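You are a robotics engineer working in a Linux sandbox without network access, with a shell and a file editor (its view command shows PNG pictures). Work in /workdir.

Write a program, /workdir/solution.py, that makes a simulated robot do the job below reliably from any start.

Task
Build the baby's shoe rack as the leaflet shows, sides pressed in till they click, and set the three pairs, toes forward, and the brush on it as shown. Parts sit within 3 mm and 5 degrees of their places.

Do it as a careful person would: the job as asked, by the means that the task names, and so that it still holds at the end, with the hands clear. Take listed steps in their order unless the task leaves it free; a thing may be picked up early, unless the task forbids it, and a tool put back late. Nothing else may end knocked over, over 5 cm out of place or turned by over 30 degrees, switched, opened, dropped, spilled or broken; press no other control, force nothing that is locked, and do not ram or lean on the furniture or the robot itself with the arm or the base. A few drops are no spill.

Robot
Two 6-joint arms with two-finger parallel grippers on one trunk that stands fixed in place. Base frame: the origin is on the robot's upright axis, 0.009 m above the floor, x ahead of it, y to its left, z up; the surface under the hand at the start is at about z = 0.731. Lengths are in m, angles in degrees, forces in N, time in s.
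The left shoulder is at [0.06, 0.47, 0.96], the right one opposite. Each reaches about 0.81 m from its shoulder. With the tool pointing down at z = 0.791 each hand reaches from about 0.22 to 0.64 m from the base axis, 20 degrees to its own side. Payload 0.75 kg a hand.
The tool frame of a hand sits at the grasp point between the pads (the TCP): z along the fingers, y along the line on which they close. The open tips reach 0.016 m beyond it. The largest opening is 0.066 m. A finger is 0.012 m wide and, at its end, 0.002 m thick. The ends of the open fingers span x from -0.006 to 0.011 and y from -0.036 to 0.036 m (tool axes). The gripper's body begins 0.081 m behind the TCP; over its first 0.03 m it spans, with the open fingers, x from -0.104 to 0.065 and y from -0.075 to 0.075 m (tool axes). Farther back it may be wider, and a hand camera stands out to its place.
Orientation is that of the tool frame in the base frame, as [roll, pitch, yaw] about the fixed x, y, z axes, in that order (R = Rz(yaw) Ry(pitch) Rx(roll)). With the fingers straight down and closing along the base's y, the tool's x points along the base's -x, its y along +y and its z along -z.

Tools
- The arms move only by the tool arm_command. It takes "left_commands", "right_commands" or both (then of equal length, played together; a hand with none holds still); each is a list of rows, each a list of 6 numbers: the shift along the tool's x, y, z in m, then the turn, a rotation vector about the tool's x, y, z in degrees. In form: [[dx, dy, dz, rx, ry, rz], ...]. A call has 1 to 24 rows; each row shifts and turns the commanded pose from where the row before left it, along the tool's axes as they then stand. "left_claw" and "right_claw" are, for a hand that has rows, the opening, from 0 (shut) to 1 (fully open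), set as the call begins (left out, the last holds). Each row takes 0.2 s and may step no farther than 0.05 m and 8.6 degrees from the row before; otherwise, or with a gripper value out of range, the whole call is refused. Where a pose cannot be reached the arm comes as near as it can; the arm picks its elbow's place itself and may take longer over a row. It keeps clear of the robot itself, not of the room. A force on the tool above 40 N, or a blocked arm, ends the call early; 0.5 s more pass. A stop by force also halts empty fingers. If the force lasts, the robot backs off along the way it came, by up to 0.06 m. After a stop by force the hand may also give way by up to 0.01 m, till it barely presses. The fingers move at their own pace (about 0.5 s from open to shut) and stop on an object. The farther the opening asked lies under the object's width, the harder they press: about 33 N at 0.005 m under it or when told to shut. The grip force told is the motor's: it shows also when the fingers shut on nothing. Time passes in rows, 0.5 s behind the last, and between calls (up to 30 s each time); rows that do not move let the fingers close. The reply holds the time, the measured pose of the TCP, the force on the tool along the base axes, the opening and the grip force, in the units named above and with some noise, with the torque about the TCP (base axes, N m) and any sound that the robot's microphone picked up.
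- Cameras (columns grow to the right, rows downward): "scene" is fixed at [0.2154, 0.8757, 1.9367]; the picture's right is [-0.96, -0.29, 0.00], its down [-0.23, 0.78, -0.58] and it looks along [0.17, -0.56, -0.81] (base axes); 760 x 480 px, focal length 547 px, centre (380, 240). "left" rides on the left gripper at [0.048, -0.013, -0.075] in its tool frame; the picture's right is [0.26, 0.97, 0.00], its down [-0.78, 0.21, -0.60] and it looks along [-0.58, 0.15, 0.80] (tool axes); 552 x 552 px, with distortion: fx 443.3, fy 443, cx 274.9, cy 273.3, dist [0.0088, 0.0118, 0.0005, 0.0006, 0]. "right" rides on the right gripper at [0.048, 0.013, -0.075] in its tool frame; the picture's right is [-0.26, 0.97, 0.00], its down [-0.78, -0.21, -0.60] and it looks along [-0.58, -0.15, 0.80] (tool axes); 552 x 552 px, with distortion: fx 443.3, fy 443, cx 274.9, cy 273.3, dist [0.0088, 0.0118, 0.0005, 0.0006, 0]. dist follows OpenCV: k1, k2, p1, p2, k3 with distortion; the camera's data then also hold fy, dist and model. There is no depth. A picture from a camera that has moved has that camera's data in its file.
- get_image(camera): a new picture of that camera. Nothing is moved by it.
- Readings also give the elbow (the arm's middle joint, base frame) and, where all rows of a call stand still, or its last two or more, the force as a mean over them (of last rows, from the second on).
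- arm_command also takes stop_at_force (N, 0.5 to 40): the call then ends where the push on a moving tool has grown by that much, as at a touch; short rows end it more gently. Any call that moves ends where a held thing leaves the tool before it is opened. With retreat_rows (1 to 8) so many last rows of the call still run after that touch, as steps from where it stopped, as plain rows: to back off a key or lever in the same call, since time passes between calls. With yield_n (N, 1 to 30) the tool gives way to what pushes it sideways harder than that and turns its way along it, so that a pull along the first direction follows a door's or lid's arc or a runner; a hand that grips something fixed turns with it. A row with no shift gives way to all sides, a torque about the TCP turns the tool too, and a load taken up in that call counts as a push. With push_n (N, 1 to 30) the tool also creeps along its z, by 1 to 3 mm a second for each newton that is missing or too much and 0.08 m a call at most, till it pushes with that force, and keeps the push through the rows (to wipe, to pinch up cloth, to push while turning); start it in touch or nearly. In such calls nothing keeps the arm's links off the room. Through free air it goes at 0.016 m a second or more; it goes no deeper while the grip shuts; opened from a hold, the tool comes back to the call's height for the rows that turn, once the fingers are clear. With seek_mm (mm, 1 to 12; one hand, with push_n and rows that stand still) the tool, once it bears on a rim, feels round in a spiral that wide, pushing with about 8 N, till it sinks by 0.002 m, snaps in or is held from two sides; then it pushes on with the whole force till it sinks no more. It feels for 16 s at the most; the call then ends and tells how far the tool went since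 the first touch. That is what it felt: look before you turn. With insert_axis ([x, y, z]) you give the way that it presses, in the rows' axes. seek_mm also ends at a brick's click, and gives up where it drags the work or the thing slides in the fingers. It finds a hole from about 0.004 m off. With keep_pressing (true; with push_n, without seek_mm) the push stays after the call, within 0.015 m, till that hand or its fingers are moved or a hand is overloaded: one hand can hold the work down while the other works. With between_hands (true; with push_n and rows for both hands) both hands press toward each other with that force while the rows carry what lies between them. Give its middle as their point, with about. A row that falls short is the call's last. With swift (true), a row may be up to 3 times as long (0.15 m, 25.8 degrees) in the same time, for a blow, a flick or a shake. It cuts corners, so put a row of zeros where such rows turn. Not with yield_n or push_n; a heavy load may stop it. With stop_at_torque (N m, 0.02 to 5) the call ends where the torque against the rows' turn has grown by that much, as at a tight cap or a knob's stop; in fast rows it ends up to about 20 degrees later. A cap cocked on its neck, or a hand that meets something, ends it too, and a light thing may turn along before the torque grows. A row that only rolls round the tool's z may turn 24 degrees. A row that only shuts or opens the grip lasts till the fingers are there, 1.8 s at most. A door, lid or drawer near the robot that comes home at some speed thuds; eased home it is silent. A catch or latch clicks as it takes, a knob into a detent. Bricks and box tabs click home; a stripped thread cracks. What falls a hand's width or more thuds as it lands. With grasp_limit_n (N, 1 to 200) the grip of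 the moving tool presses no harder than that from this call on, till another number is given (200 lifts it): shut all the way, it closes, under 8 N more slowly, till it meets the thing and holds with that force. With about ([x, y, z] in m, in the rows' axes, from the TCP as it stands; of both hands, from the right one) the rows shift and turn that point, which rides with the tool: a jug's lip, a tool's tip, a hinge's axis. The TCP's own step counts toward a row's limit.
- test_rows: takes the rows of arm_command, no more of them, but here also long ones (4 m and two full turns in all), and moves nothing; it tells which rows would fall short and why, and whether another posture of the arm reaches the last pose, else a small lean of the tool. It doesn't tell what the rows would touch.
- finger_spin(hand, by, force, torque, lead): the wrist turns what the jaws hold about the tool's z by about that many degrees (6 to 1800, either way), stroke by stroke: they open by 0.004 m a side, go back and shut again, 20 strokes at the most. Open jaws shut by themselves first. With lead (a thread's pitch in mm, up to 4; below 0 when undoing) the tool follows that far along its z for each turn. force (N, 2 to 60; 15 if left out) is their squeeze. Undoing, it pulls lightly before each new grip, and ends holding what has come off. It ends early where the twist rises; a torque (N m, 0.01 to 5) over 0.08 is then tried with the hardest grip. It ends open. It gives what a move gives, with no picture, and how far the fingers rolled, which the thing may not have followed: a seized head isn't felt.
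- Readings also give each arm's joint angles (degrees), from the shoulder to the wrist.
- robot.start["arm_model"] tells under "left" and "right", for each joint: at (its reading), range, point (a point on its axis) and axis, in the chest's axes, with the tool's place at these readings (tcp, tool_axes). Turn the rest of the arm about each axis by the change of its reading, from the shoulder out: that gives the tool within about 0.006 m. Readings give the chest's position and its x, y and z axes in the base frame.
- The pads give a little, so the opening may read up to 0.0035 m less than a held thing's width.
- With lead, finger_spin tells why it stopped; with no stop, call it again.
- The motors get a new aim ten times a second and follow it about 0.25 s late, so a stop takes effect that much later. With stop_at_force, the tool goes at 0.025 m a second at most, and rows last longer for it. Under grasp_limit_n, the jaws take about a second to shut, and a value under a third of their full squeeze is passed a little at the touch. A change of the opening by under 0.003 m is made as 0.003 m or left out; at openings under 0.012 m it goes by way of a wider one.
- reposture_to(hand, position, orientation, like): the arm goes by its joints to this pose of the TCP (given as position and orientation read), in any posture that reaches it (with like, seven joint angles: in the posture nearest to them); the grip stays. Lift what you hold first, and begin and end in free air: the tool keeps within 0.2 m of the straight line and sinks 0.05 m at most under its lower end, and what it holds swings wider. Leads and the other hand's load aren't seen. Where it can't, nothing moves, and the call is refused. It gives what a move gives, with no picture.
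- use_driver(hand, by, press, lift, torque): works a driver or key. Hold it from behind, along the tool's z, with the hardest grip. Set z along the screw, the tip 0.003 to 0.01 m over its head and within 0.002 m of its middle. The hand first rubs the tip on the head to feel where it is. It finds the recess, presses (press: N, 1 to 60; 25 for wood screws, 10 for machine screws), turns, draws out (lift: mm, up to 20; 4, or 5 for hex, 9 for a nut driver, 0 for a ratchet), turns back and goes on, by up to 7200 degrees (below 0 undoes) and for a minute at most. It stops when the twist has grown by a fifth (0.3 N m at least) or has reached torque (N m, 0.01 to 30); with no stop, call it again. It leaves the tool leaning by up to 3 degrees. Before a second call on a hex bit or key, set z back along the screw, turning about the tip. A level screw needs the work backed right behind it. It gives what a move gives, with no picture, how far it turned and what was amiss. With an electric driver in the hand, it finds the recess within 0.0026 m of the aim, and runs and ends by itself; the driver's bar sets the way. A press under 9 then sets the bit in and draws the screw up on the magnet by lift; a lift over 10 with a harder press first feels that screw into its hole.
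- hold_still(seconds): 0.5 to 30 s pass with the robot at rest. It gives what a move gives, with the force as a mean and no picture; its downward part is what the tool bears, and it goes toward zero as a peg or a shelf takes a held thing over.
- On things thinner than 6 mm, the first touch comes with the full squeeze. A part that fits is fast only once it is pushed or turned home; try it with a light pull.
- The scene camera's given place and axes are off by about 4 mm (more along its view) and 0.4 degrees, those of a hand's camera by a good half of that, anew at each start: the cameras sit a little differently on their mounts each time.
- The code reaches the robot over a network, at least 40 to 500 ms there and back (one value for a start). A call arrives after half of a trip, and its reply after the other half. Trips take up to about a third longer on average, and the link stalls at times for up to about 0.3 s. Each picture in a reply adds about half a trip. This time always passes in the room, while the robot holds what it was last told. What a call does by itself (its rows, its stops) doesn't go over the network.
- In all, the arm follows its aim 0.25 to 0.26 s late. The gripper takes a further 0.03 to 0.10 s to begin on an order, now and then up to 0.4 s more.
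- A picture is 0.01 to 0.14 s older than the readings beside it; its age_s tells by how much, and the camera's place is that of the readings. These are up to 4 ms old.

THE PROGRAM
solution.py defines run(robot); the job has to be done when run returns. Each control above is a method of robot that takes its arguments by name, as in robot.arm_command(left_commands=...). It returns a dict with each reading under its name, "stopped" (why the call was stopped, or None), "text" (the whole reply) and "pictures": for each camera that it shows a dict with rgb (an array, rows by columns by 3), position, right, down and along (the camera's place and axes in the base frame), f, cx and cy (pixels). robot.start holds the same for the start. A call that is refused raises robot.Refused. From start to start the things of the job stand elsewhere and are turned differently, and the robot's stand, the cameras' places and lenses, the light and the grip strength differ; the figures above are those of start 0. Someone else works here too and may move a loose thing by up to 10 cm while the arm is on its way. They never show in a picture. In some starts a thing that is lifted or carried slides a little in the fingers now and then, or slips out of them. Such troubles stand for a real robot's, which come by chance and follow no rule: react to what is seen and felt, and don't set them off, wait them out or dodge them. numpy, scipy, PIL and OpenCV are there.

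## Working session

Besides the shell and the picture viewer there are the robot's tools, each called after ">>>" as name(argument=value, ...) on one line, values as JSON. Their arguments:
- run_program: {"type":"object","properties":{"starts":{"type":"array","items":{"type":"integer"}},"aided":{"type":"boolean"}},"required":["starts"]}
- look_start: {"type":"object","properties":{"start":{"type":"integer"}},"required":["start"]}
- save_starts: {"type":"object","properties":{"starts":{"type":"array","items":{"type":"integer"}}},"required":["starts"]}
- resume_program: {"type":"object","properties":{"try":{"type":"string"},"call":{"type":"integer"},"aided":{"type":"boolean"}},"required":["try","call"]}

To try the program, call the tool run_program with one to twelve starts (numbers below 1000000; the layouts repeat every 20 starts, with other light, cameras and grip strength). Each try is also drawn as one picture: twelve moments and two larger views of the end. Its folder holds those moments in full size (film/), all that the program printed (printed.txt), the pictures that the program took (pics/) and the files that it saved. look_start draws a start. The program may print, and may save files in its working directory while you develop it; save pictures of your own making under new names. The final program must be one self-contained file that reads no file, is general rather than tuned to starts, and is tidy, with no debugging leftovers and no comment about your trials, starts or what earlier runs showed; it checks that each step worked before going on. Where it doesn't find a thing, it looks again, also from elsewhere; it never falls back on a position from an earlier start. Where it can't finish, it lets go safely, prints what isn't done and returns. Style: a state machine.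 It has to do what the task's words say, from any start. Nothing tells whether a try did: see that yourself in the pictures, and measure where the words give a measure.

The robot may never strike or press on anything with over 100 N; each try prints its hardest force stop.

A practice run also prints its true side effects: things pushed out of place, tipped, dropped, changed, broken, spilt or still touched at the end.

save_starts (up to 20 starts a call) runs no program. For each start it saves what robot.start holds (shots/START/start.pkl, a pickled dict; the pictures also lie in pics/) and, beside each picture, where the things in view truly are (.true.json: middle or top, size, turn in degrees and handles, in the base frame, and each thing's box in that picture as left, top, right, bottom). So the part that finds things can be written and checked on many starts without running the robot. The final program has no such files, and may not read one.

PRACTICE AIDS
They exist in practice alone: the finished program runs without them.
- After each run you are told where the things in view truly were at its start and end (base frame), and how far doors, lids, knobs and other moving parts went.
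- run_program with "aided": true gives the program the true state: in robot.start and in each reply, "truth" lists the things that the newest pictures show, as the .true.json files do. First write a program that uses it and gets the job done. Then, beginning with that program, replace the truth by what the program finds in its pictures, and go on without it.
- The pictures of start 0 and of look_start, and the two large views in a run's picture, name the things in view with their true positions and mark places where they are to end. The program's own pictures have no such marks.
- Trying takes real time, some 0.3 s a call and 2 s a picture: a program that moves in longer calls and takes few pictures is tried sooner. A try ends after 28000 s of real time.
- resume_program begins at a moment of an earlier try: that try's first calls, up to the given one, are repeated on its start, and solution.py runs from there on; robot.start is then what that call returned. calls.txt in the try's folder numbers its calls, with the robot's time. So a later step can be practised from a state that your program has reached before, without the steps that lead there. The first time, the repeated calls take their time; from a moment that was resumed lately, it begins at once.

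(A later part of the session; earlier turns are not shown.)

>>> run_program(starts=[401,402,404,406,410,413,414,416,417,418,419,421])

```text
start 401: the program ran to its end; ended at 2010 s after 1158 calls; force stops 0; side effects: none; picture: runs/050_start401/film.png
truly, at the start (base frame, m): rack plinth middle [0.428, 0.081, 0.751], turned -74.0 degrees; rack slat middle [0.234, 0.356, 0.751], turned -79.0 degrees; rack slat middle [0.283, 0.356, 0.751], turned -82.0 degrees; rack slat middle [0.375, 0.381, 0.751], turned -81.0 degrees; heel rail middle [0.332, 0.366, 0.759], turned -74.0 degrees; rack slat middle [0.414, 0.376, 0.751], turned -78.0 degrees; rack slat middle [0.456, 0.372, 0.751], turned -82.0 degrees; rack slat middle [0.602, 0.41, 0.751], turned 99.0 degrees; heel rail middle [0.507, 0.379, 0.759], turned -75.0 degrees; pram shoe middle [0.676, -0.115, 0.757], turned 172.0 degrees; pram shoe middle [0.465, -0.376, 0.757], turned 108.0 degrees; pram shoe middle [0.387, -0.215, 0.757], turned 93.0 degrees; pram shoe middle [0.451, -0.284, 0.757], turned 90.0 degrees; pram shoe middle [0.582, -0.221, 0.757], turned -138.0 degrees; pram shoe middle [0.635, -0.368, 0.757], turned -96.0 degrees; small shoe brush middle [0.633, 0.155, 0.756], turned 97.0 degrees
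truly, at the end (base frame, m): rack plinth middle [0.428, 0.081, 0.751], turned -74.0 degrees; rack slat middle [0.384, 0.068, 0.78], turned 106.0 degrees; rack slat middle [0.509, 0.104, 0.835], turned 106.0 degrees; rack slat middle [0.478, 0.095, 0.835], turned -74.0 degrees; heel rail middle [0.415, 0.078, 0.788], turned -74.0 degrees; rack slat middle [0.448, 0.086, 0.835], turned -74.0 degrees; rack slat middle [0.323, 0.051, 0.78], turned 106.0 degrees; rack slat middle [0.353, 0.06, 0.78], turned -74.0 degrees; heel rail middle [0.54, 0.113, 0.843], turned -74.0 degrees; pram shoe middle [0.336, 0.128, 0.802], turned 107.0 degrees; pram shoe middle [0.348, 0.086, 0.802], turned 107.0 degrees; pram shoe middle [0.362, 0.034, 0.802], turned 105.0 degrees; pram shoe middle [0.374, -0.01, 0.802], turned 105.0 degrees; pram shoe middle [0.46, 0.164, 0.857], turned 104.0 degrees; pram shoe middle [0.472, 0.121, 0.857], turned 107.0 degrees; small shoe brush middle [0.491, 0.047, 0.856], turned 106.0 degrees
The rack is built and filled.

start 402: the program ran to its end; ended at 2766 s after 1296 calls; force stops 0; side effects: none; picture: runs/050_start402/film.png
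truly, at the start (base frame, m): rack plinth middle [0.405, 0.022, 0.758], turned -82.0 degrees; rack slat middle [0.234, 0.328, 0.758], turned -79.0 degrees; rack slat middle [0.297, 0.294, 0.758], turned -86.0 degrees; rack slat middle [0.382, 0.333, 0.758], turned -88.0 degrees; heel rail middle [0.333, 0.321, 0.766], turned -86.0 degrees; rack slat middle [0.42, 0.342, 0.758], turned -87.0 degrees; rack slat middle [0.571, 0.353, 0.758], turned 93.0 degrees; rack slat middle [0.522, 0.331, 0.758], turned -83.0 degrees; heel rail middle [0.475, 0.328, 0.766], turned -88.0 degrees; pram shoe middle [0.608, -0.26, 0.763], turned 89.0 degrees; pram shoe middle [0.591, -0.328, 0.763], turned 96.0 degrees; pram shoe middle [0.304, -0.196, 0.763], turned 96.0 degrees; pram shoe middle [0.318, -0.383, 0.763], turned 116.0 degrees; pram shoe middle [0.637, -0.437, 0.763], turned 135.0 degrees; pram shoe middle [0.467, -0.419, 0.763], turned 69.0 degrees; small shoe brush middle [0.629, -0.001, 0.763], turned 106.0 degrees
truly, at the end (base frame, m): rack plinth middle [0.405, 0.022, 0.758], turned -82.0 degrees; rack slat middle [0.359, 0.015, 0.787], turned 98.0 degrees; rack slat middle [0.425, 0.024, 0.842], turned 98.0 degrees; rack slat middle [0.327, 0.01, 0.787], turned 98.0 degrees; heel rail middle [0.391, 0.02, 0.795], turned -82.0 degrees; rack slat middle [0.488, 0.033, 0.842], turned -82.0 degrees; rack slat middle [0.296, 0.006, 0.787], turned -82.0 degrees; rack slat middle [0.456, 0.029, 0.842], turned -82.0 degrees; heel rail middle [0.52, 0.038, 0.85], turned -82.0 degrees; pram shoe middle [0.318, 0.082, 0.809], turned 98.0 degrees; pram shoe middle [0.325, 0.039, 0.809], turned 99.0 degrees; pram shoe middle [0.334, -0.016, 0.809], turned 96.0 degrees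; pram shoe middle [0.339, -0.061, 0.809], turned 100.0 degrees; pram shoe middle [0.447, 0.099, 0.864], turned 97.0 degrees; pram shoe middle [0.453, 0.056, 0.864], turned 99.0 degrees; small shoe brush middle [0.463, -0.021, 0.863], turned 98.0 degrees
pick: the left arm was stopped: stopped in row 8 (left hand): the held thing left the tool; the commanded pose is now the measured one
pick: the left arm was stopped: stopped in row 8 (left hand): the held thing left the tool; the commanded pose is now the measured one
The rack is built and filled.

start 404: the program ran to its end; ended at 1809 s after 1054 calls; force stops 0; side effects: none; picture: runs/050_start404/film.png
truly, at the start (base frame, m): rack plinth middle [0.395, 0.039, 0.748], turned -98.0 degrees; rack slat middle [0.319, 0.352, 0.748], turned -104.0 degrees; rack slat middle [0.373, 0.351, 0.748], turned -97.0 degrees; rack slat middle [0.456, 0.34, 0.748], turned -97.0 degrees; heel rail middle [0.419, 0.336, 0.756], turned -99.0 degrees; rack slat middle [0.499, 0.409, 0.748], turned -98.0 degrees; rack slat middle [0.534, 0.311, 0.748], turned -99.0 degrees; rack slat middle [0.647, 0.273, 0.748], turned 73.0 degrees; heel rail middle [0.585, 0.327, 0.756], turned -92.0 degrees; pram shoe middle [0.388, -0.424, 0.754], turned 5.0 degrees; pram shoe middle [0.554, -0.358, 0.754], turned -44.0 degrees; pram shoe middle [0.283, -0.238, 0.754], turned 86.0 degrees; pram shoe middle [0.279, -0.382, 0.754], turned -22.0 degrees; pram shoe middle [0.41, -0.246, 0.754], turned 87.0 degrees; pram shoe middle [0.411, -0.312, 0.754], turned 78.0 degrees; small shoe brush middle [0.615, 0.039, 0.753], turned 141.0 degrees
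truly, at the end (base frame, m): rack plinth middle [0.395, 0.039, 0.748], turned -98.0 degrees; rack slat middle [0.349, 0.045, 0.777], turned 83.0 degrees; rack slat middle [0.286, 0.053, 0.777], turned 82.0 degrees; rack slat middle [0.447, 0.032, 0.832], turned 82.0 degrees; heel rail middle [0.382, 0.041, 0.785], turned -98.0 degrees; rack slat middle [0.415, 0.036, 0.832], turned -98.0 degrees; rack slat middle [0.318, 0.049, 0.777], turned -97.0 degrees; rack slat middle [0.479, 0.027, 0.832], turned 82.0 degrees; heel rail middle [0.511, 0.024, 0.84], turned -98.0 degrees; pram shoe middle [0.33, 0.12, 0.799], turned 82.0 degrees; pram shoe middle [0.324, 0.077, 0.799], turned 82.0 degrees; pram shoe middle [0.316, 0.02, 0.799], turned 81.0 degrees; pram shoe middle [0.311, -0.021, 0.799], turned 84.0 degrees; pram shoe middle [0.458, 0.103, 0.854], turned 80.0 degrees; pram shoe middle [0.452, 0.06, 0.854], turned 81.0 degrees; small shoe brush middle [0.44, -0.016, 0.853], turned 83.0 degrees
pick: the left arm was stopped: stopped in row 8 (left hand): the held thing left the tool; the commanded pose is now the measured one
The rack is built and filled.

start 406: the program ran to its end; ended at 1931 s after 1163 calls; force stops 0; side effects: none; picture: runs/050_start406/film.png
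truly, at the start (base frame, m): rack plinth middle [0.44, 0.016, 0.752], turned -81.0 degrees; rack slat middle [0.228, 0.302, 0.752], turned -85.0 degrees; rack slat middle [0.289, 0.282, 0.752], turned -86.0 degrees; rack slat middle [0.37, 0.336, 0.752], turned -82.0 degrees; heel rail middle [0.332, 0.286, 0.76], turned -83.0 degrees; rack slat middle [0.627, 0.303, 0.752], turned 88.0 degrees; rack slat middle [0.423, 0.309, 0.752], turned -91.0 degrees; rack slat middle [0.537, 0.352, 0.752], turned -88.0 degrees; heel rail middle [0.487, 0.358, 0.76], turned -83.0 degrees; pram shoe middle [0.629, -0.275, 0.758], turned 100.0 degrees; pram shoe middle [0.675, -0.382, 0.758], turned 106.0 degrees; pram shoe middle [0.35, -0.277, 0.758], turned 93.0 degrees; pram shoe middle [0.357, -0.355, 0.758], turned -96.0 degrees; pram shoe middle [0.524, -0.47, 0.758], turned 93.0 degrees; pram shoe middle [0.478, -0.297, 0.758], turned -22.0 degrees; small shoe brush middle [0.663, -0.162, 0.757], turned -51.0 degrees
truly, at the end (base frame, m): rack plinth middle [0.44, 0.016, 0.752], turned -81.0 degrees; rack slat middle [0.492, 0.024, 0.836], turned 99.0 degrees; rack slat middle [0.331, 0.0, 0.781], turned 99.0 degrees; rack slat middle [0.363, 0.004, 0.781], turned -81.0 degrees; heel rail middle [0.427, 0.014, 0.789], turned -81.0 degrees; rack slat middle [0.523, 0.029, 0.836], turned 99.0 degrees; rack slat middle [0.394, 0.01, 0.781], turned 99.0 degrees; rack slat middle [0.46, 0.02, 0.836], turned -81.0 degrees; heel rail middle [0.555, 0.033, 0.844], turned -81.0 degrees; pram shoe middle [0.355, 0.076, 0.803], turned 97.0 degrees; pram shoe middle [0.362, 0.032, 0.803], turned 98.0 degrees; pram shoe middle [0.369, -0.022, 0.803], turned 98.0 degrees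; pram shoe middle [0.375, -0.066, 0.803], turned 100.0 degrees; pram shoe middle [0.481, 0.096, 0.858], turned 97.0 degrees; pram shoe middle [0.489, 0.053, 0.858], turned 99.0 degrees; small shoe brush middle [0.499, -0.025, 0.857], turned -81.0 degrees
approach: the right arm can't reach
The rack is built and filled.

start 410: the program ran to its end; ended at 2251 s after 1130 calls; force stops 0; side effects: none; picture: runs/050_start410/film.png
truly, at the start (base frame, m): rack plinth middle [0.377, 0.075, 0.748], turned -84.0 degrees; rack slat middle [0.209, 0.364, 0.748], turned -83.0 degrees; rack slat middle [0.246, 0.356, 0.748], turned -82.0 degrees; rack slat middle [0.356, 0.357, 0.748], turned -83.0 degrees; heel rail middle [0.323, 0.361, 0.756], turned -83.0 degrees; rack slat middle [0.414, 0.484, 0.748], turned 93.0 degrees; rack slat middle [0.604, 0.275, 0.748], turned 82.0 degrees; rack slat middle [0.52, 0.375, 0.748], turned -82.0 degrees; heel rail middle [0.48, 0.378, 0.756], turned -83.0 degrees; pram shoe middle [0.623, -0.223, 0.754], turned 70.0 degrees; pram shoe middle [0.687, -0.33, 0.754], turned -123.0 degrees; pram shoe middle [0.493, -0.231, 0.754], turned -94.0 degrees; pram shoe middle [0.357, -0.322, 0.754], turned 80.0 degrees; pram shoe middle [0.64, -0.047, 0.754], turned -150.0 degrees; pram shoe middle [0.546, -0.383, 0.754], turned -81.0 degrees; small shoe brush middle [0.592, 0.081, 0.753], turned -122.0 degrees
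truly, at the end (base frame, m): rack plinth middle [0.377, 0.075, 0.748], turned -84.0 degrees; rack slat middle [0.331, 0.07, 0.777], turned 96.0 degrees; rack slat middle [0.397, 0.077, 0.832], turned 96.0 degrees; rack slat middle [0.429, 0.08, 0.832], turned 96.0 degrees; heel rail middle [0.363, 0.074, 0.785], turned 96.0 degrees; rack slat middle [0.267, 0.064, 0.777], turned -84.0 degrees; rack slat middle [0.46, 0.083, 0.832], turned 96.0 degrees; rack slat middle [0.299, 0.067, 0.777], turned 96.0 degrees; heel rail middle [0.492, 0.086, 0.84], turned -84.0 degrees; pram shoe middle [0.294, 0.138, 0.799], turned 95.0 degrees; pram shoe middle [0.298, 0.095, 0.799], turned 95.0 degrees; pram shoe middle [0.302, 0.04, 0.799], turned 95.0 degrees; pram shoe middle [0.308, -0.004, 0.799], turned 96.0 degrees; pram shoe middle [0.423, 0.152, 0.854], turned 93.0 degrees; pram shoe middle [0.428, 0.107, 0.854], turned 94.0 degrees; small shoe brush middle [0.434, 0.029, 0.853], turned -84.0 degrees
pick: the left arm was stopped: stopped in row 1 (left hand): the held thing left the tool; the commanded pose is now the measured one
carry: the right arm was stopped: stopped in row 9 (right hand): the held thing left the tool; the commanded pose is now the measured one
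The rack is built and filled.

start 413: the program ran to its end; ended at 2104 s after 1251 calls; force stops 0; side effects: none; picture: runs/050_start413/film.png
truly, at the start (base frame, m): rack plinth middle [0.428, 0.001, 0.745], turned -85.0 degrees; rack slat middle [0.279, 0.291, 0.745], turned -83.0 degrees; rack slat middle [0.312, 0.28, 0.745], turned -83.0 degrees; rack slat middle [0.401, 0.284, 0.745], turned -83.0 degrees; heel rail middle [0.347, 0.292, 0.753], turned -86.0 degrees; rack slat middle [0.456, 0.303, 0.745], turned -77.0 degrees; rack slat middle [0.63, 0.239, 0.745], turned 101.0 degrees; rack slat middle [0.555, 0.31, 0.745], turned -81.0 degrees; heel rail middle [0.507, 0.301, 0.753], turned -85.0 degrees; pram shoe middle [0.656, -0.327, 0.751], turned 21.0 degrees; pram shoe middle [0.669, -0.13, 0.751], turned 99.0 degrees; pram shoe middle [0.508, -0.463, 0.751], turned 74.0 degrees; pram shoe middle [0.371, -0.416, 0.751], turned 162.0 degrees; pram shoe middle [0.519, -0.289, 0.751], turned 82.0 degrees; pram shoe middle [0.479, -0.38, 0.751], turned 88.0 degrees; small shoe brush middle [0.711, -0.217, 0.75], turned -167.0 degrees
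truly, at the end (base frame, m): rack plinth middle [0.427, 0.005, 0.745], turned -85.0 degrees; rack slat middle [0.446, 0.006, 0.829], turned 95.0 degrees; rack slat middle [0.381, 0.0, 0.774], turned -85.0 degrees; rack slat middle [0.478, 0.01, 0.829], turned -85.0 degrees; heel rail middle [0.413, 0.004, 0.782], turned -85.0 degrees; rack slat middle [0.51, 0.012, 0.829], turned -85.0 degrees; rack slat middle [0.349, -0.002, 0.774], turned 95.0 degrees; rack slat middle [0.317, -0.006, 0.774], turned 95.0 degrees; heel rail middle [0.542, 0.016, 0.837], turned -85.0 degrees; pram shoe middle [0.344, 0.07, 0.796], turned 96.0 degrees; pram shoe middle [0.347, 0.025, 0.796], turned 94.0 degrees; pram shoe middle [0.355, -0.03, 0.796], turned 96.0 degrees; pram shoe middle [0.358, -0.073, 0.796], turned 97.0 degrees; pram shoe middle [0.474, 0.082, 0.851], turned 94.0 degrees; pram shoe middle [0.478, 0.037, 0.851], turned 96.0 degrees; small shoe brush middle [0.482, -0.039, 0.85], turned 95.0 degrees
insert: the slat doesn't go into its place
pick: the right arm was stopped: stopped in row 8 (right hand): the held thing left the tool; the commanded pose is now the measured one
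The rack is built and filled.

start 414: the program ran to its end; ended at 2307 s after 1367 calls; force stops 1, the hardest at 40 N; side effects: none; picture: runs/050_start414/film.png
truly, at the start (base frame, m): rack plinth middle [0.42, 0.086, 0.74], turned 93.0 degrees; rack slat middle [0.216, 0.377, 0.74], turned -86.0 degrees; rack slat middle [0.267, 0.371, 0.74], turned -90.0 degrees; rack slat middle [0.349, 0.383, 0.74], turned -90.0 degrees; heel rail middle [0.307, 0.369, 0.748], turned -88.0 degrees; rack slat middle [0.558, 0.46, 0.74], turned -85.0 degrees; rack slat middle [0.609, 0.4, 0.74], turned -86.0 degrees; rack slat middle [0.503, 0.428, 0.74], turned -86.0 degrees; heel rail middle [0.439, 0.445, 0.748], turned -96.0 degrees; pram shoe middle [0.7, -0.195, 0.746], turned -103.0 degrees; pram shoe middle [0.483, -0.26, 0.746], turned -92.0 degrees; pram shoe middle [0.349, -0.247, 0.746], turned 99.0 degrees; pram shoe middle [0.279, -0.311, 0.746], turned 94.0 degrees; pram shoe middle [0.619, -0.358, 0.746], turned 47.0 degrees; pram shoe middle [0.39, -0.42, 0.746], turned -14.0 degrees; small shoe brush middle [0.578, -0.114, 0.745], turned -62.0 degrees
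truly, at the end (base frame, m): rack plinth middle [0.42, 0.086, 0.74], turned 93.0 degrees; rack slat middle [0.4, 0.085, 0.824], turned -87.0 degrees; rack slat middle [0.466, 0.089, 0.769], turned -87.0 degrees; rack slat middle [0.53, 0.092, 0.769], turned -87.0 degrees; heel rail middle [0.305, 0.08, 0.832], turned -87.0 degrees; rack slat middle [0.336, 0.082, 0.824], turned -87.0 degrees; rack slat middle [0.498, 0.09, 0.769], turned -87.0 degrees; rack slat middle [0.368, 0.083, 0.824], turned -87.0 degrees; heel rail middle [0.434, 0.087, 0.777], turned -87.0 degrees; pram shoe middle [0.501, 0.019, 0.791], turned -88.0 degrees; pram shoe middle [0.497, 0.062, 0.791], turned -87.0 degrees; pram shoe middle [0.496, 0.117, 0.791], turned -87.0 degrees; pram shoe middle [0.493, 0.162, 0.791], turned -87.0 degrees; pram shoe middle [0.37, 0.011, 0.846], turned -87.0 degrees; pram shoe middle [0.369, 0.056, 0.846], turned -86.0 degrees; small shoe brush middle [0.366, 0.132, 0.845], turned -87.0 degrees
pick: the left arm was stopped: stopped in row 8 (left hand): the held thing left the tool; the commanded pose is now the measured one
pick: the right arm was stopped: stopped in row 1 (right hand): the force on the tool passed its limit at 40 N (the readings are from after the stop); the commanded pose is now the measured one
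pick: the left arm was stopped: stopped in row 8 (left hand): the held thing left the tool; the commanded pose is now the measured one
carry: the right arm was stopped: stopped in row 3 (right hand): the held thing left the tool; the commanded pose is now the measured one
carry: the right arm was stopped: stopped in row 10 (right hand): the held thing left the tool; the commanded pose is now the measured one
The rack is built and filled.

start 416: the program ran to its end; ended at 2310 s after 1242 calls; force stops 0; side effects: none; picture: runs/050_start416/film.png
truly, at the start (base frame, m): rack plinth middle [0.437, 0.019, 0.746], turned -98.0 degrees; rack slat middle [0.331, 0.364, 0.746], turned -96.0 degrees; rack slat middle [0.366, 0.324, 0.746], turned -95.0 degrees; rack slat middle [0.456, 0.321, 0.746], turned -97.0 degrees; heel rail middle [0.425, 0.358, 0.754], turned -96.0 degrees; rack slat middle [0.506, 0.325, 0.746], turned -98.0 degrees; rack slat middle [0.54, 0.31, 0.746], turned -97.0 degrees; rack slat middle [0.64, 0.378, 0.746], turned 91.0 degrees; heel rail middle [0.576, 0.308, 0.754], turned -99.0 degrees; pram shoe middle [0.614, -0.298, 0.752], turned -91.0 degrees; pram shoe middle [0.422, -0.443, 0.752], turned 93.0 degrees; pram shoe middle [0.336, -0.28, 0.752], turned 70.0 degrees; pram shoe middle [0.256, -0.467, 0.752], turned -54.0 degrees; pram shoe middle [0.486, -0.365, 0.752], turned 85.0 degrees; pram shoe middle [0.334, -0.35, 0.752], turned -103.0 degrees; small shoe brush middle [0.665, -0.07, 0.751], turned 133.0 degrees
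truly, at the end (base frame, m): rack plinth middle [0.437, 0.019, 0.746], turned -98.0 degrees; rack slat middle [0.489, 0.011, 0.83], turned -98.0 degrees; rack slat middle [0.328, 0.035, 0.775], turned 82.0 degrees; rack slat middle [0.392, 0.026, 0.775], turned 82.0 degrees; heel rail middle [0.552, 0.003, 0.838], turned -98.0 degrees; rack slat middle [0.521, 0.008, 0.83], turned -98.0 degrees; rack slat middle [0.457, 0.016, 0.83], turned -98.0 degrees; rack slat middle [0.36, 0.03, 0.775], turned 82.0 degrees; heel rail middle [0.423, 0.021, 0.783], turned 82.0 degrees; pram shoe middle [0.371, 0.1, 0.797], turned 81.0 degrees; pram shoe middle [0.365, 0.056, 0.797], turned 81.0 degrees; pram shoe middle [0.356, 0.002, 0.797], turned 81.0 degrees; pram shoe middle [0.351, -0.042, 0.797], turned 83.0 degrees; pram shoe middle [0.499, 0.083, 0.852], turned 82.0 degrees; pram shoe middle [0.494, 0.039, 0.852], turned 82.0 degrees; small shoe brush middle [0.482, -0.036, 0.851], turned 82.0 degrees
insert: the rail isn't seen over its place
insert: the rail isn't seen over its place
The rack is built and filled.

start 417: the program ran to its end; ended at 1845 s after 1125 calls; force stops 0; side effects: none; picture: runs/050_start417/film.png
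truly, at the start (base frame, m): rack plinth middle [0.421, 0.087, 0.753], turned -92.0 degrees; rack slat middle [0.299, 0.363, 0.753], turned -96.0 degrees; rack slat middle [0.348, 0.409, 0.753], turned -93.0 degrees; rack slat middle [0.434, 0.397, 0.753], turned -93.0 degrees; heel rail middle [0.395, 0.369, 0.761], turned 88.0 degrees; rack slat middle [0.472, 0.384, 0.753], turned -92.0 degrees; rack slat middle [0.524, 0.411, 0.753], turned -92.0 degrees; rack slat middle [0.625, 0.378, 0.753], turned -89.0 degrees; heel rail middle [0.556, 0.38, 0.761], turned -92.0 degrees; pram shoe middle [0.617, -0.242, 0.759], turned 117.0 degrees; pram shoe middle [0.418, -0.392, 0.759], turned 3.0 degrees; pram shoe middle [0.298, -0.207, 0.759], turned 75.0 degrees; pram shoe middle [0.296, -0.309, 0.759], turned 43.0 degrees; pram shoe middle [0.474, -0.26, 0.759], turned 176.0 degrees; pram shoe middle [0.642, 0.032, 0.759], turned 174.0 degrees; small shoe brush middle [0.67, -0.353, 0.758], turned 148.0 degrees
truly, at the end (base frame, m): rack plinth middle [0.421, 0.087, 0.753], turned -92.0 degrees; rack slat middle [0.505, 0.084, 0.837], turned 88.0 degrees; rack slat middle [0.375, 0.089, 0.782], turned 88.0 degrees; rack slat middle [0.311, 0.092, 0.782], turned 88.0 degrees; heel rail middle [0.407, 0.088, 0.79], turned 88.0 degrees; rack slat middle [0.343, 0.09, 0.782], turned 88.0 degrees; rack slat middle [0.473, 0.085, 0.837], turned -92.0 degrees; rack slat middle [0.442, 0.086, 0.837], turned 88.0 degrees; heel rail middle [0.537, 0.082, 0.845], turned -92.0 degrees; pram shoe middle [0.347, 0.162, 0.804], turned 87.0 degrees; pram shoe middle [0.345, 0.118, 0.804], turned 88.0 degrees; pram shoe middle [0.344, 0.062, 0.804], turned 87.0 degrees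; pram shoe middle [0.343, 0.019, 0.804], turned 88.0 degrees; pram shoe middle [0.478, 0.157, 0.859], turned 88.0 degrees; pram shoe middle [0.476, 0.112, 0.859], turned 88.0 degrees; small shoe brush middle [0.47, 0.034, 0.858], turned 88.0 degrees
approach: the slat isn't where it was
The rack is built and filled.

start 418: the program ran to its end; ended at 2276 s after 1321 calls; force stops 0; side effects: none; picture: runs/050_start418/film.png
truly, at the start (base frame, m): rack plinth middle [0.464, 0.043, 0.756], turned -82.0 degrees; rack slat middle [0.267, 0.291, 0.756], turned -74.0 degrees; rack slat middle [0.309, 0.303, 0.756], turned -77.0 degrees; rack slat middle [0.385, 0.365, 0.756], turned 105.0 degrees; heel rail middle [0.349, 0.312, 0.764], turned -76.0 degrees; rack slat middle [0.431, 0.332, 0.756], turned -77.0 degrees; rack slat middle [0.472, 0.341, 0.756], turned -78.0 degrees; rack slat middle [0.582, 0.365, 0.756], turned -73.0 degrees; heel rail middle [0.518, 0.357, 0.764], turned -74.0 degrees; pram shoe middle [0.712, -0.19, 0.762], turned 98.0 degrees; pram shoe middle [0.767, -0.289, 0.762], turned 26.0 degrees; pram shoe middle [0.446, -0.31, 0.762], turned 110.0 degrees; pram shoe middle [0.66, -0.309, 0.762], turned -41.0 degrees; pram shoe middle [0.575, -0.246, 0.762], turned 104.0 degrees; pram shoe middle [0.513, -0.379, 0.762], turned -49.0 degrees; small shoe brush middle [0.66, 0.064, 0.761], turned -179.0 degrees
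truly, at the end (base frame, m): rack plinth middle [0.464, 0.043, 0.756], turned -82.0 degrees; rack slat middle [0.387, 0.032, 0.785], turned 98.0 degrees; rack slat middle [0.516, 0.05, 0.84], turned 98.0 degrees; rack slat middle [0.548, 0.054, 0.84], turned 98.0 degrees; heel rail middle [0.451, 0.04, 0.793], turned -82.0 degrees; rack slat middle [0.419, 0.036, 0.785], turned -82.0 degrees; rack slat middle [0.356, 0.028, 0.785], turned 98.0 degrees; rack slat middle [0.484, 0.046, 0.84], turned -82.0 degrees; heel rail middle [0.58, 0.058, 0.848], turned -82.0 degrees; pram shoe middle [0.379, 0.103, 0.807], turned 97.0 degrees; pram shoe middle [0.386, 0.06, 0.807], turned 98.0 degrees; pram shoe middle [0.393, 0.005, 0.807], turned 99.0 degrees; pram shoe middle [0.397, -0.038, 0.807], turned 97.0 degrees; pram shoe middle [0.507, 0.119, 0.862], turned 97.0 degrees; pram shoe middle [0.515, 0.077, 0.862], turned 98.0 degrees; small shoe brush middle [0.523, 0.0, 0.861], turned -82.0 degrees
pick: the right arm was stopped: stopped in row 8 (right hand): the held thing left the tool; the commanded pose is now the measured one
carry: the right arm was stopped: stopped in row 5 (right hand): the held thing left the tool; the commanded pose is now the measured one
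pick: the right arm was stopped: stopped in row 1 (right hand): the held thing left the tool; the commanded pose is now the measured one
The rack is built and filled.

start 419: the program ran to its end; ended at 2046 s after 1007 calls; force stops 0; side effects: none; picture: runs/050_start419/film.png
truly, at the start (base frame, m): rack plinth middle [0.423, 0.033, 0.756], turned -94.0 degrees; rack slat middle [0.238, 0.34, 0.756], turned -92.0 degrees; rack slat middle [0.283, 0.318, 0.756], turned -88.0 degrees; rack slat middle [0.367, 0.322, 0.756], turned -88.0 degrees; heel rail middle [0.325, 0.337, 0.764], turned -91.0 degrees; rack slat middle [0.41, 0.357, 0.756], turned -85.0 degrees; rack slat middle [0.451, 0.325, 0.756], turned -88.0 degrees; rack slat middle [0.6, 0.398, 0.756], turned -80.0 degrees; heel rail middle [0.533, 0.353, 0.764], turned -85.0 degrees; pram shoe middle [0.491, -0.245, 0.762], turned 83.0 degrees; pram shoe middle [0.584, -0.325, 0.762], turned 93.0 degrees; pram shoe middle [0.286, -0.269, 0.762], turned 94.0 degrees; pram shoe middle [0.323, -0.345, 0.762], turned 92.0 degrees; pram shoe middle [0.503, -0.46, 0.762], turned 38.0 degrees; pram shoe middle [0.379, -0.483, 0.762], turned 31.0 degrees; small shoe brush middle [0.632, -0.146, 0.761], turned -27.0 degrees
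truly, at the end (base frame, m): rack plinth middle [0.423, 0.033, 0.756], turned -94.0 degrees; rack slat middle [0.345, 0.038, 0.785], turned 86.0 degrees; rack slat middle [0.443, 0.032, 0.84], turned 86.0 degrees; rack slat middle [0.475, 0.03, 0.84], turned -93.0 degrees; heel rail middle [0.409, 0.034, 0.793], turned -94.0 degrees; rack slat middle [0.313, 0.04, 0.785], turned 86.0 degrees; rack slat middle [0.377, 0.035, 0.785], turned -94.0 degrees; rack slat middle [0.507, 0.028, 0.84], turned -93.0 degrees; heel rail middle [0.538, 0.026, 0.848], turned -93.0 degrees; pram shoe middle [0.351, 0.109, 0.807], turned 85.0 degrees; pram shoe middle [0.349, 0.065, 0.807], turned 87.0 degrees; pram shoe middle [0.344, 0.011, 0.807], turned 87.0 degrees; pram shoe middle [0.342, -0.033, 0.807], turned 88.0 degrees; pram shoe middle [0.48, 0.101, 0.862], turned 86.0 degrees; pram shoe middle [0.478, 0.057, 0.862], turned 87.0 degrees; small shoe brush middle [0.471, -0.019, 0.861], turned -93.0 degrees
approach: the shoe isn't where it was
The rack is built and filled.

start 421: the program ran to its end; ended at 2625 s after 1482 calls; force stops 0; side effects: none; picture: runs/050_start421/film.png
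truly, at the start (base frame, m): rack plinth middle [0.428, 0.081, 0.751], turned -74.0 degrees; rack slat middle [0.234, 0.356, 0.751], turned -79.0 degrees; rack slat middle [0.283, 0.356, 0.751], turned -82.0 degrees; rack slat middle [0.375, 0.381, 0.751], turned -81.0 degrees; heel rail middle [0.332, 0.366, 0.759], turned -74.0 degrees; rack slat middle [0.414, 0.376, 0.751], turned -78.0 degrees; rack slat middle [0.456, 0.372, 0.751], turned -82.0 degrees; rack slat middle [0.602, 0.41, 0.751], turned 99.0 degrees; heel rail middle [0.507, 0.379, 0.759], turned -75.0 degrees; pram shoe middle [0.676, -0.115, 0.757], turned 172.0 degrees; pram shoe middle [0.465, -0.376, 0.757], turned 108.0 degrees; pram shoe middle [0.387, -0.215, 0.757], turned 93.0 degrees; pram shoe middle [0.451, -0.284, 0.757], turned 90.0 degrees; pram shoe middle [0.582, -0.221, 0.757], turned -138.0 degrees; pram shoe middle [0.635, -0.368, 0.757], turned -96.0 degrees; small shoe brush middle [0.633, 0.155, 0.756], turned 97.0 degrees
truly, at the end (base frame, m): rack plinth middle [0.429, 0.081, 0.751], turned -74.0 degrees; rack slat middle [0.384, 0.069, 0.78], turned -74.0 degrees; rack slat middle [0.509, 0.104, 0.835], turned 106.0 degrees; rack slat middle [0.322, 0.051, 0.78], turned 106.0 degrees; heel rail middle [0.415, 0.078, 0.788], turned -74.0 degrees; rack slat middle [0.447, 0.086, 0.835], turned -74.0 degrees; rack slat middle [0.478, 0.095, 0.835], turned -74.0 degrees; rack slat middle [0.354, 0.06, 0.78], turned -74.0 degrees; heel rail middle [0.54, 0.113, 0.843], turned -74.0 degrees; pram shoe middle [0.334, 0.13, 0.802], turned 106.0 degrees; pram shoe middle [0.348, 0.087, 0.802], turned 107.0 degrees; pram shoe middle [0.363, 0.033, 0.802], turned 105.0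 degrees; pram shoe middle [0.374, -0.008, 0.802], turned 107.0 degrees; pram shoe middle [0.459, 0.164, 0.857], turned 103.0 degrees; pram shoe middle [0.472, 0.123, 0.857], turned 107.0 degrees; small shoe brush middle [0.492, 0.046, 0.856], turned -74.0 degrees
pick: the right arm was stopped: stopped in row 8 (right hand): the held thing left the tool; the commanded pose is now the measured one
pick: the left arm was stopped: stopped in row 8 (left hand): the held thing left the tool; the commanded pose is now the measured one
carry: the left arm was stopped: stopped in row 7 (left hand): the held thing left the tool; the commanded pose is now the measured one
insert: the right arm can't reach
pick: the left arm was stopped: stopped in row 6 (left hand): the held thing left the tool; the commanded pose is now the measured one
The rack is built and filled.
```

```bash
cd /workdir/dev; cat ev3.py; head -1 end41.txt; cat > end50.txt <<'E'
401 P 428 81 -74 B 384 68 509 104 478 95 415 78 448 86 323 51 353 60 540 113 S 336 128 107 348 86 107 362 34 105 374 -10 105 460 164 104 472 121 107 491 47 106
402 P 405 22 -82 B 359 15 425 24 327 10 391 20 488 33 296 6 456 29 520 38 S 318 82 98 325 39 99 334 -16 96 339 -61 100 447 99 97 453 56 99 463 -21 98
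404 P 395 39 -98 B 349 45 286 53 447 32 382 41 415 36 318 49 479 27 511 24 S 330 120 82 324 77 82 316 20 81 311 -21 84 458 103 80 452 60 81 440 -16 83
406 P 440 16 -81 B 492 24 331 0 363 4 427 14 523 29 394 10 460 20 555 33 S 355 76 97 362 32 98 369 -22 98 375 -66 100 481 96 97 489 53 99 499 -25 -81
410 P 377 75 -84 B 331 70 397 77 429 80 363 74 267 64 460 83 299 67 492 86 S 294 138 95 298 95 95 302 40 95 308 -4 96 423 152 93 428 107 94 434 29 -84
413 P 427 5 -85 B 446 6 381 0 478 10 413 4 510 12 349 -2 317 -6 542 16 S 344 70 96 347 25 94 355 -30 96 358 -73 97 474 82 94 478 37 96 482 -39 95
414 P 420 86 93 B 400 85 466 89 530 92 305 80 336 82 498 90 368 83 434 87 S 501 19 -88 497 62 -87 496 117 -87 493 162 -87 370 11 -87 369 56 -86 366 132 -87
416 P 437 19 -98 B 489 11 328 35 392 26 552 3 521 8 457 16 360 30 423 21 S 371 100 81 365 56 81 356 2 81 351 -42 83 499 83 82 494 39 82 482 -36 82
417 P 421 87 -92 B 505 84 375 89 311 92 407 88 343 90 473 85 442 86 537 82 S 347 162 87 345 118 88 344 62 87 343 19 88 478 157 88 476 112 88 470 34 88
418 P 464 43 -82 B 387 32 516 50 548 54 451 40 419 36 356 28 484 46 580 58 S 379 103 97 386 60 98 393 5 99 397 -38 97 507 119 97 515 77 98 523 0 -82
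419 P 423 33 -94 B 345 38 443 32 475 30 409 34 313 40 377 35 507 28 538 26 S 351 109 85 349 65 87 344 11 87 342 -33 88 480 101 86 478 57 87 471 -19 -93
421 P 429 81 -74 B 384 69 509 104 322 51 415 78 447 86 478 95 354 60 540 113 S 334 130 106 348 87 107 363 33 105 374 -8 107 459 164 103 472 123 107 492 46 -74
E
python3 ev3.py end50.txt
```

```text
import sys,numpy as np
from scipy.optimize import least_squares
np.set_printoptions(suppress=True,precision=1,linewidth=200)
BAR=np.array([[0,y] for y in(-110,-78,-46,-14,20,52,84,116)])
SH=np.array([[x+d,y] for x,y in((-50,-76.5),(50,-76.5),(-50,53.5)) for d in(-22,22)]+[[50,52]]);A=[];W=[]
for f in sys.argv[1:]:
  for l in open(f):
    w=l.split();P=np.array(w[2:5],float);B=np.array(w[6:22],float).reshape(-1,2);S=np.array(w[23:],float).reshape(-1,3)
    def loc(p,v): a=np.radians(P[2]+v[2]);return (p-P[:2]-v[:2])@np.array([[np.cos(a),-np.sin(a)],[np.sin(a),np.cos(a)]])
    def eb(v): p=loc(B,v);return p[np.argsort(p[:,1])]-BAR
    v=least_squares(lambda v:np.r_[eb(v).ravel(),v*1.5],[0,0,0]).x
    e=loc(S[:,:2],v)-SH;a=(S[:,2]-P[2]-v[2]+90)%180-90;A.append(e);W.append(a)
    print(w[0],'bars %.1f'%np.linalg.norm(eb(v),axis=1).max(),'free',np.linalg.norm(e,axis=1),'deg %.1f'%abs(a).max())
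print('mean',np.mean(A,0).T,np.mean(W,0),'sd',np.std(A,0).T,sep='\n')
200 P 389 115 -92 B 473 112 311 118 343 117 375 116 409 114 279 119 441 112 505 110 S 314 190 86 312 146 88 310 92 87 310 46 88 444 184 86 443 140 88 440 63 88
401 bars 0.8 free [1.7 1.4 0.9 0.9 0.9 1.6 1. ] deg 1.9
402 bars 0.8 free [0.9 0.5 1.3 0.6 1.5 1.2 0.5] deg 2.1
404 bars 0.9 free [1.1 0.9 1.2 1.8 0.2 0.5 1.6] deg 2.4
406 bars 0.9 free [1.3 1.8 0.9 0.5 1.4 1.1 0.4] deg 1.6
410 bars 0.5 free [1.  0.2 1.6 0.4 0.2 1.3 1.4] deg 2.7
413 bars 0.8 free [0.7 1.  2.  1.3 1.  1.  1.6] deg 1.7
414 bars 0.7 free [1.  1.  1.5 0.3 0.6 1.1 1.4] deg 1.0
416 bars 0.9 free [1.3 1.7 1.6 0.7 1.3 0.4 1.7] deg 1.1
417 bars 1.0 free [0.6 0.8 0.5 1.5 0.5 0.9 1.4] deg 0.7
418 bars 0.9 free [0.6 1.1 0.7 1.8 2.4 1.5 0.3] deg 1.2
419 bars 0.9 free [0.7 1.  1.4 1.1 1.  0.7 1.3] deg 1.6
421 bars 0.9 free [1.3 0.9 0.6 1.1 1.6 0.4 1.2] deg 2.8
mean
[[ 0.4  0.4 -0.3 -0.5  0.3  0.5 -0.3]
 [-0.   0.4  0.  -0.  -0.4  0.  -0.4]]
[-0.5  0.  -0.5  0.8 -1.2  0.3  0.2]
sd
[[0.7 0.6 0.7 0.7 0.8 0.7 1.1]
 [0.7 0.7 1.  0.7 0.8 0.6 0.5]]
```

View /workdir/runs/050_start414/film.png

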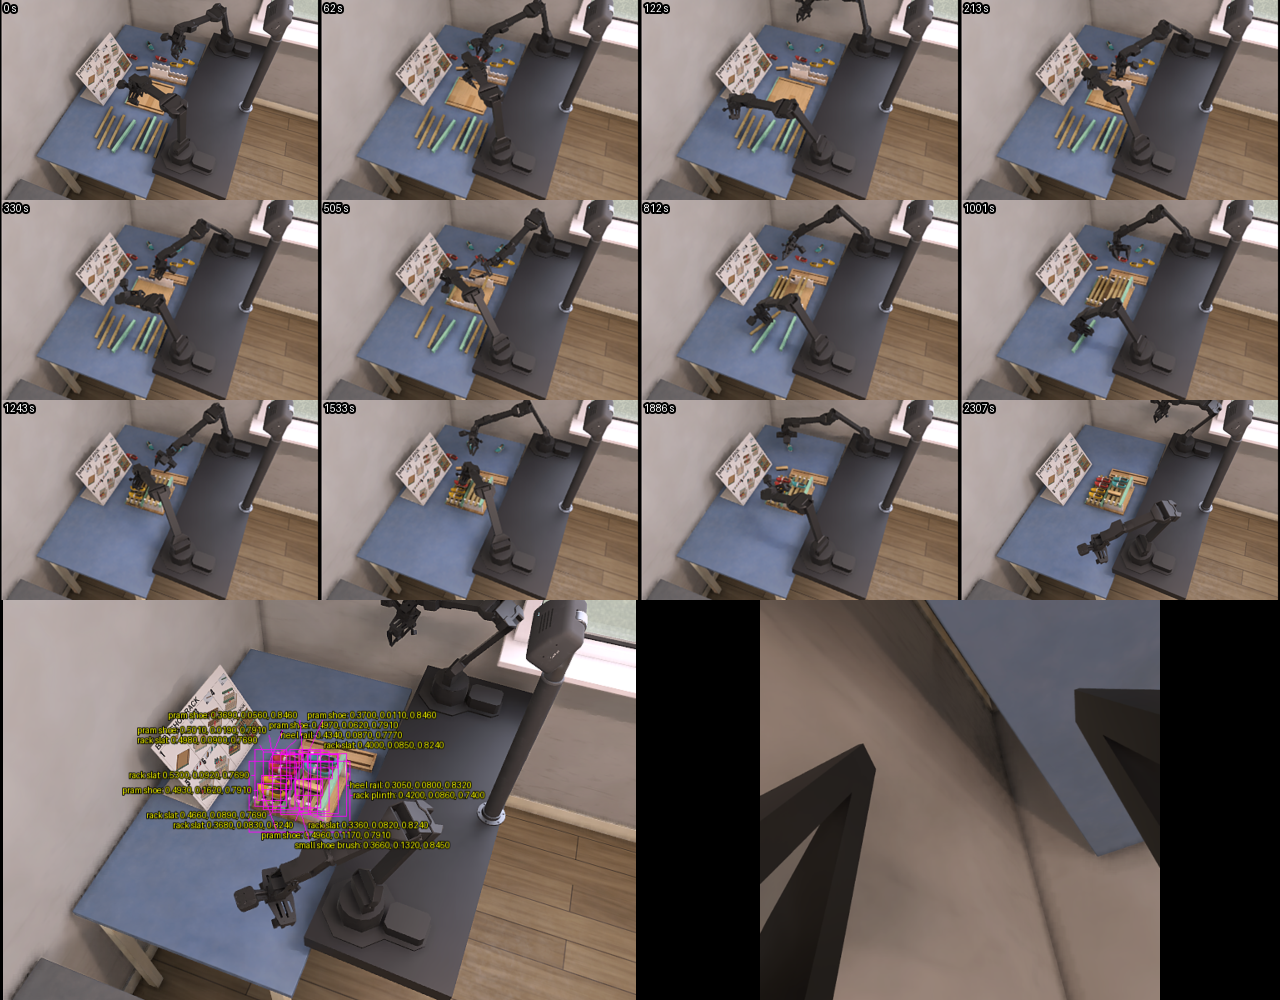

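```bash
cd /workdir/runs; ls 050_start414; head -5 050_start414/calls.txt | cut -c1-250; for d in 050_*; do echo $d $(grep -ci "snap\|click" $d/calls.txt) $(grep -ci thud $d/calls.txt); done; grep -n -i "force on the tool\|limit" 050_start414/calls.txt | cut -c1-300; ls 050_start414/pics | tail -5
```

```text
calls.txt
film
film.png
pics
printed.txt
solution.py
1 2.1 s reposture_to
2 4.4 s reposture_to
3 4.5 s get_image
4 9.0 s arm_command
5 9.1 s get_image
050_start401 0 0
050_start402 0 0
050_start404 0 0
050_start406 0 0
050_start410 0 0
050_start413 0 0
050_start414 0 0
050_start416 0 0
050_start417 0 0
050_start418 0 0
050_start419 0 0
050_start421 0 0
988_right.png
991_left.json
991_left.png
992_right.json
992_right.png
```

```bash
cd /workdir; cat src/50_arm.py
```

```text
# -------------------------------------------------------------------- arms

JOINT_OFFSET = np.array([1.5, 0.6, 0.6, 3.5, 2.2, 3.5]) * DEG
JOINT_SLACK = np.array([0.02, 0.02, 0.02, 0.05, 0.05, 0.05]) * DEG
FRICTION = np.array([0.25, 0.66, 0.42, 0.14, 0.12, 0.28]) * DEG
SAG = np.array([0.0, 0.147, 0.172, 0.8, 0.6, 4.0]) * DEG
COMPLIANCE = np.array([1.3, 0.26, 0.27, 1.2, 1.0, 4.0]) * DEG
RUN_UP, MOST_BIAS = 0.55 * DEG, spread(7, 7, 7, 1, 1, 1)
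OPEN, SOFT_GRIP = 66.0, 15

# Spheres (x, y, z, radius) round the gripper's body and its cameras, in the tool frame.
GRIPPER = np.array([*[(x, y, -93, 16) for x in (-17, 17) for y in (-63, -40, -15, 15, 40, 63)], (0, 0, -125, 42),
                    (0, 0, -165, 36), (0, 0, -200, 40), (50, -10, -84, 17), (50, 10, -84, 17),
                    (-78, 0, -112, 33), (-45, 0, -125, 22)], float)
FINGER_SKIN = np.vstack([np.linspace(FINGER_HULL[i], FINGER_HULL[i + 4], 11 if i < 4 else 3, endpoint=False)
                         for i in range(12)])


class Trouble(Exception):
    """A step did not work out."""


class Tool(Frame):
    """Where a hand truly is, given its joint readings and the estimated errors of its arm."""

    def __init__(self, belief, base, hand):
        self.belief = belief
        self.shoulder = Frame(belief, base, shift(*SHOULDER[hand]), spread(3, 3, 2, 0.3, 0.3, 0.1))
        self.offset, self.slack = belief.add(JOINT_OFFSET), belief.add(JOINT_SLACK)
        self.q = np.zeros(6)

    @property
    def error(self):
        return self.belief.x[self.offset] + self.belief.x[self.slack]

    def frames(self, q):
        return self.shoulder.pose @ links(q + self.error)

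    @property
    def pose(self):
        return self.frames(self.q)[6]

    def jacobian(self):
        frames = links(self.q + self.error)
        out = adjoint(inverse(frames[6])) @ self.shoulder.jacobian()
        out[:, self.offset] = out[:, self.slack] = np.kron(np.eye(2), frames[6, :3, :3].T) @ joint_jacobian(frames)
        return out

    def solver(self, leeway=0.0):
        """A function that gives the joint readings for a true pose, or None if out of range."""
        to_shoulder, error = inverse(self.shoulder.pose), self.error
        low, high = JOINT_LOW - 4 * leeway, JOINT_HIGH + leeway

        def solve(pose):
            q = solve_joints(to_shoulder @ pose)
            return q - error if q is not None and ((low < q - error) & (q - error < high)).all() else None
        return solve


def read_pose(reply, hand):
    pose = shift(*1000 * np.array(reply[hand + "_position"]))
    pose[:3, :3] = Rotation.from_euler("xyz", reply[hand + "_orientation"], degrees=True).as_matrix()
    return pose


def picture_pose(picture):
    pose = shift(*1000 * np.array(picture["position"]))
    pose[:3, :3] = Rotation.from_matrix(np.transpose([picture[k] for k in ("right", "down", "along")])).as_matrix()
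    return pose


class Arm:
    """Drives one arm by its joints, making up for their sag and friction."""

    def __init__(self, room, hand):
        self.room, self.hand = room, hand
        self.sign = 1 if hand == "left" else -1
        self.tool = Tool(room.belief, room.base, hand)
        self.fingers = Frame(room.belief, self.tool, np.eye(4), spread(0.15, 0.15, 0.2, 0.3, 0.3, 0.3))
        start = room.robot.start
        self.mount = inverse(read_pose(start, hand)) @ picture_pose(start["pictures"][hand])
        frame = Frame(room.belief, self.tool, self.mount, spread(2.5, 2.5, 3, 0.3, 0.3, 0.3))
        self.camera = Record(name=hand, frame=frame, palette=Palette(), arm=self, shots=0)
        self.camera.view = View(start["pictures"][hand], self.camera)
        self.rest = np.array([13 + 27 * self.sign, -30, 135, 0, 60, 0]) * DEG
        self.held = self.grasp = None
        # The held part as the hand's own camera sees it, which errs in the same way throughout a hold.
        self.glimpse = Frame(room.belief, None, np.eye(4), np.zeros(6))
        self.way = np.zeros(6)
        self.read(start)
        self.restart(self.tool.q, False)

    def restart(self, q, synced):
        """Takes the robot to aim at `q`; `synced` tells whether that is known exactly."""
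        self.target, self.aim, self.commanded, self.synced = q, q, links(q)[6], synced
        self.bias, self.lessons = np.zeros(6), 0

    def read(self, reply):
        self.note_pose(read_pose(reply, self.hand))
        self.gap = 1000 * reply[self.hand + "_finger_gap"]
        self.force = np.array(reply.get(self.hand + "_mean force", reply[self.hand + "_contact_force"]))

    def note_pose(self, pose):
        q = solve_joints(shift(*-SHOULDER[self.hand]) @ pose)
        if q is not None:
            self.tool.q = q

    def reposture(self, q):
        """Goes to joint angles by the robot's own planner, which leaves the aim exactly known."""
        pose = shift(*SHOULDER[self.hand]) @ links(q)[6]
        like = np.insert(q * [-self.sign, 1, 1, -self.sign, 1, -self.sign], 2, 0) / DEG
        self.room.call("reposture_to", hand=self.hand, position=(pose[:3, 3] / 1000).tolist(), like=like.tolist(),
                       orientation=Rotation.from_matrix(pose[:3, :3]).as_euler("xyz", degrees=True).tolist())
        self.restart(q, True)

    def rows_to(self, aim):
        """As few rows as take the commanded pose to an aim along a straight line of the joints."""
        for count in itertools.count(1):
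            poses = [self.commanded]
            for q in np.linspace(self.aim, aim, count + 1)[1:]:
                pose = links(q)[6]
                poses.append(shift(*pose[:3, 3]) @ from_twist(self.bias) @ shift(*-pose[:3, 3]) @ pose)
            steps = np.array([to_twist(inverse(a) @ b) for a, b in zip(poses, poses[1:])])
            if norm(steps[:, :3]).max() < 46 and norm(steps[:, 3:]).max() < 8.2 * DEG:
                self.aim, self.commanded = aim, poses[-1]
                return (steps / spread(1000, 1000, 1000, 1, 1, 1)).tolist()

    def send(self, aims, gap, **options):
        rows = [row for aim in aims for row in self.rows_to(aim)]
        if gap is not None:
            options[self.hand + "_claw"] = float(np.clip(gap / OPEN, 0, 1))
        for first in range(0, len(rows), 24):
            reply = self.room.call("arm_command", **{self.hand + "_commands": rows[first:first + 24]}, **options)
            if reply["stopped"] or "out of reach" in reply["text"]:
                self.restart(self.tool.q, False)
                raise Trouble(f"the {self.hand} arm was stopped: {reply['stopped'] or 'out of reach'}")

    def follow(self, path, gap=None, push=0.0, pause=1):
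        """Takes the joint readings along a path; `push` is a downward force, one or one a point."""
        aims = []
        for q, force in zip(path, np.broadcast_to(push, len(path))):
            frames = links(q + self.tool.error)
            strain = -COMPLIANCE * joint_jacobian(frames)[2] * force / 1000
            self.way = np.clip(self.way + (q - self.target + strain) / (0.08 * DEG), -1, 1)
            load = MASS[self.held.shape.name] if self.held else 0.0
            aims.append(q + FRICTION * self.way - SAG * gravity_torque(frames, load) + strain)
            self.target = q
        self.send(aims + aims[-1:] * pause, gap)

    def grip(self, gap, pause=3):
        soft = self.held and self.held.shape.name == "shoe"
        self.send([self.aim] * pause, gap, grasp_limit_n=SOFT_GRIP if soft else 200)

    def holds(self):
        return 0.67 * self.grasp.outcomes[0].width - 1.2 < self.gap < 1.33 * self.grasp.width + 2

    def joints(self, pose):
        q = self.tool.solver(1.5 * DEG)(pose)
        if q is None:
            raise Trouble(f"the {self.hand} arm can't reach")
        return q

    def line(self, goal, step):
        """Joint readings along the straight line from the last target to a pose."""
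        start = self.tool.frames(self.target)[6]
        twist = to_twist(inverse(start) @ goal)
        count = int(max(norm(twist[:3]), 150 * norm(twist[3:])) / step) + 1
        return [self.joints(start @ from_twist(twist * share)) for share in np.arange(1, count + 1) / count]

    def glide(self, goal, step=9.0, **options):
        self.follow(self.line(goal, step), **options)

    def learn(self):
        """In free air: puts a share of what the tool fell short by into the later aims."""
        self.lessons += 1
        short = joint_jacobian(links(self.tool.q)) @ (self.target - self.tool.q)
        self.bias = np.clip(self.bias + short / (min(self.lessons, 4) + 0.5), -MOST_BIAS, MOST_BIAS)

    def home_in(self, goal, points, tolerance, tries=5):
        """Comes down on a pose until the tool's `points` lie level with their places.

        Each joint makes a run-up from the same side every time, so its friction repeats.
        """
        q = self.joints(goal)
        back = self.joints(shift(z=10) @ goal) - q
        back = np.where(back < 0, -1, 1) * np.maximum(np.abs(back), RUN_UP)
        for attempt in range(tries):
            self.follow([q + share * back for share in (1, 1, 1, 0.65, 0.35, 0.12, 0)], pause=2)
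            self.learn()
            miss = apply(self.tool.pose, points) - apply(goal, points)
            if norm(miss * [1, 1, 0.4]).max() < tolerance + 0.15 * attempt:
                break
        return miss

    def spheres(self, q):
        """Centres and radii of spheres round the gripper's body and the arm."""
        frames = self.tool.frames(q)
        shoulder, elbow, wrist = frames[1:4, :3, 3]
        limbs = np.vstack([np.linspace(wrist, elbow, 8)[1:], np.linspace(elbow, shoulder, 6)[1:-1]])
        return np.vstack([apply(frames[6], GRIPPER[:, :3]), limbs]), np.r_[GRIPPER[:, 3], [36] * 6, [55] * 5]


MASS = {"side": 0.12, "slat": 0.04, "rail": 0.08, "shoe": 0.03, "brush": 0.03}
```

```bash
cd /workdir/runs; grep -v "s arm_command$\|s get_image$\|s reposture_to$" 050_start414/calls.txt | cut -c1-200; ls 050_start414/film; python3 - <<'E'
import cv2,glob,numpy as np,json
ims=[]
for d in sorted(glob.glob('/workdir/runs/050_*')):
    f=sorted(glob.glob(d+'/film/11_*.png'))[0];im=cv2.imread(f)
    h,w=im.shape[:2];c=im[int(.25*h):int(.65*h),int(.33*w):int(.62*w)];c=cv2.resize(c,None,fx=400/c.shape[1],fy=400/c.shape[1],interpolation=cv2.INTER_CUBIC);cv2.putText(c,d[-3:],(5,22),0,.7,(0,255,255),2);ims.append(c)
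cv2.imwrite('/tmp/ends50.png',np.vstack([np.hstack(ims[i:i+4]) for i in range(0,12,4)]))
E
```

```text
00_0s.png
01_62s.png
02_122s.png
03_213s.png
04_330s.png
05_505s.png
06_812s.png
07_1001s.png
08_1243s.png
09_1533s.png
10_1886s.png
11_2307s.png
```

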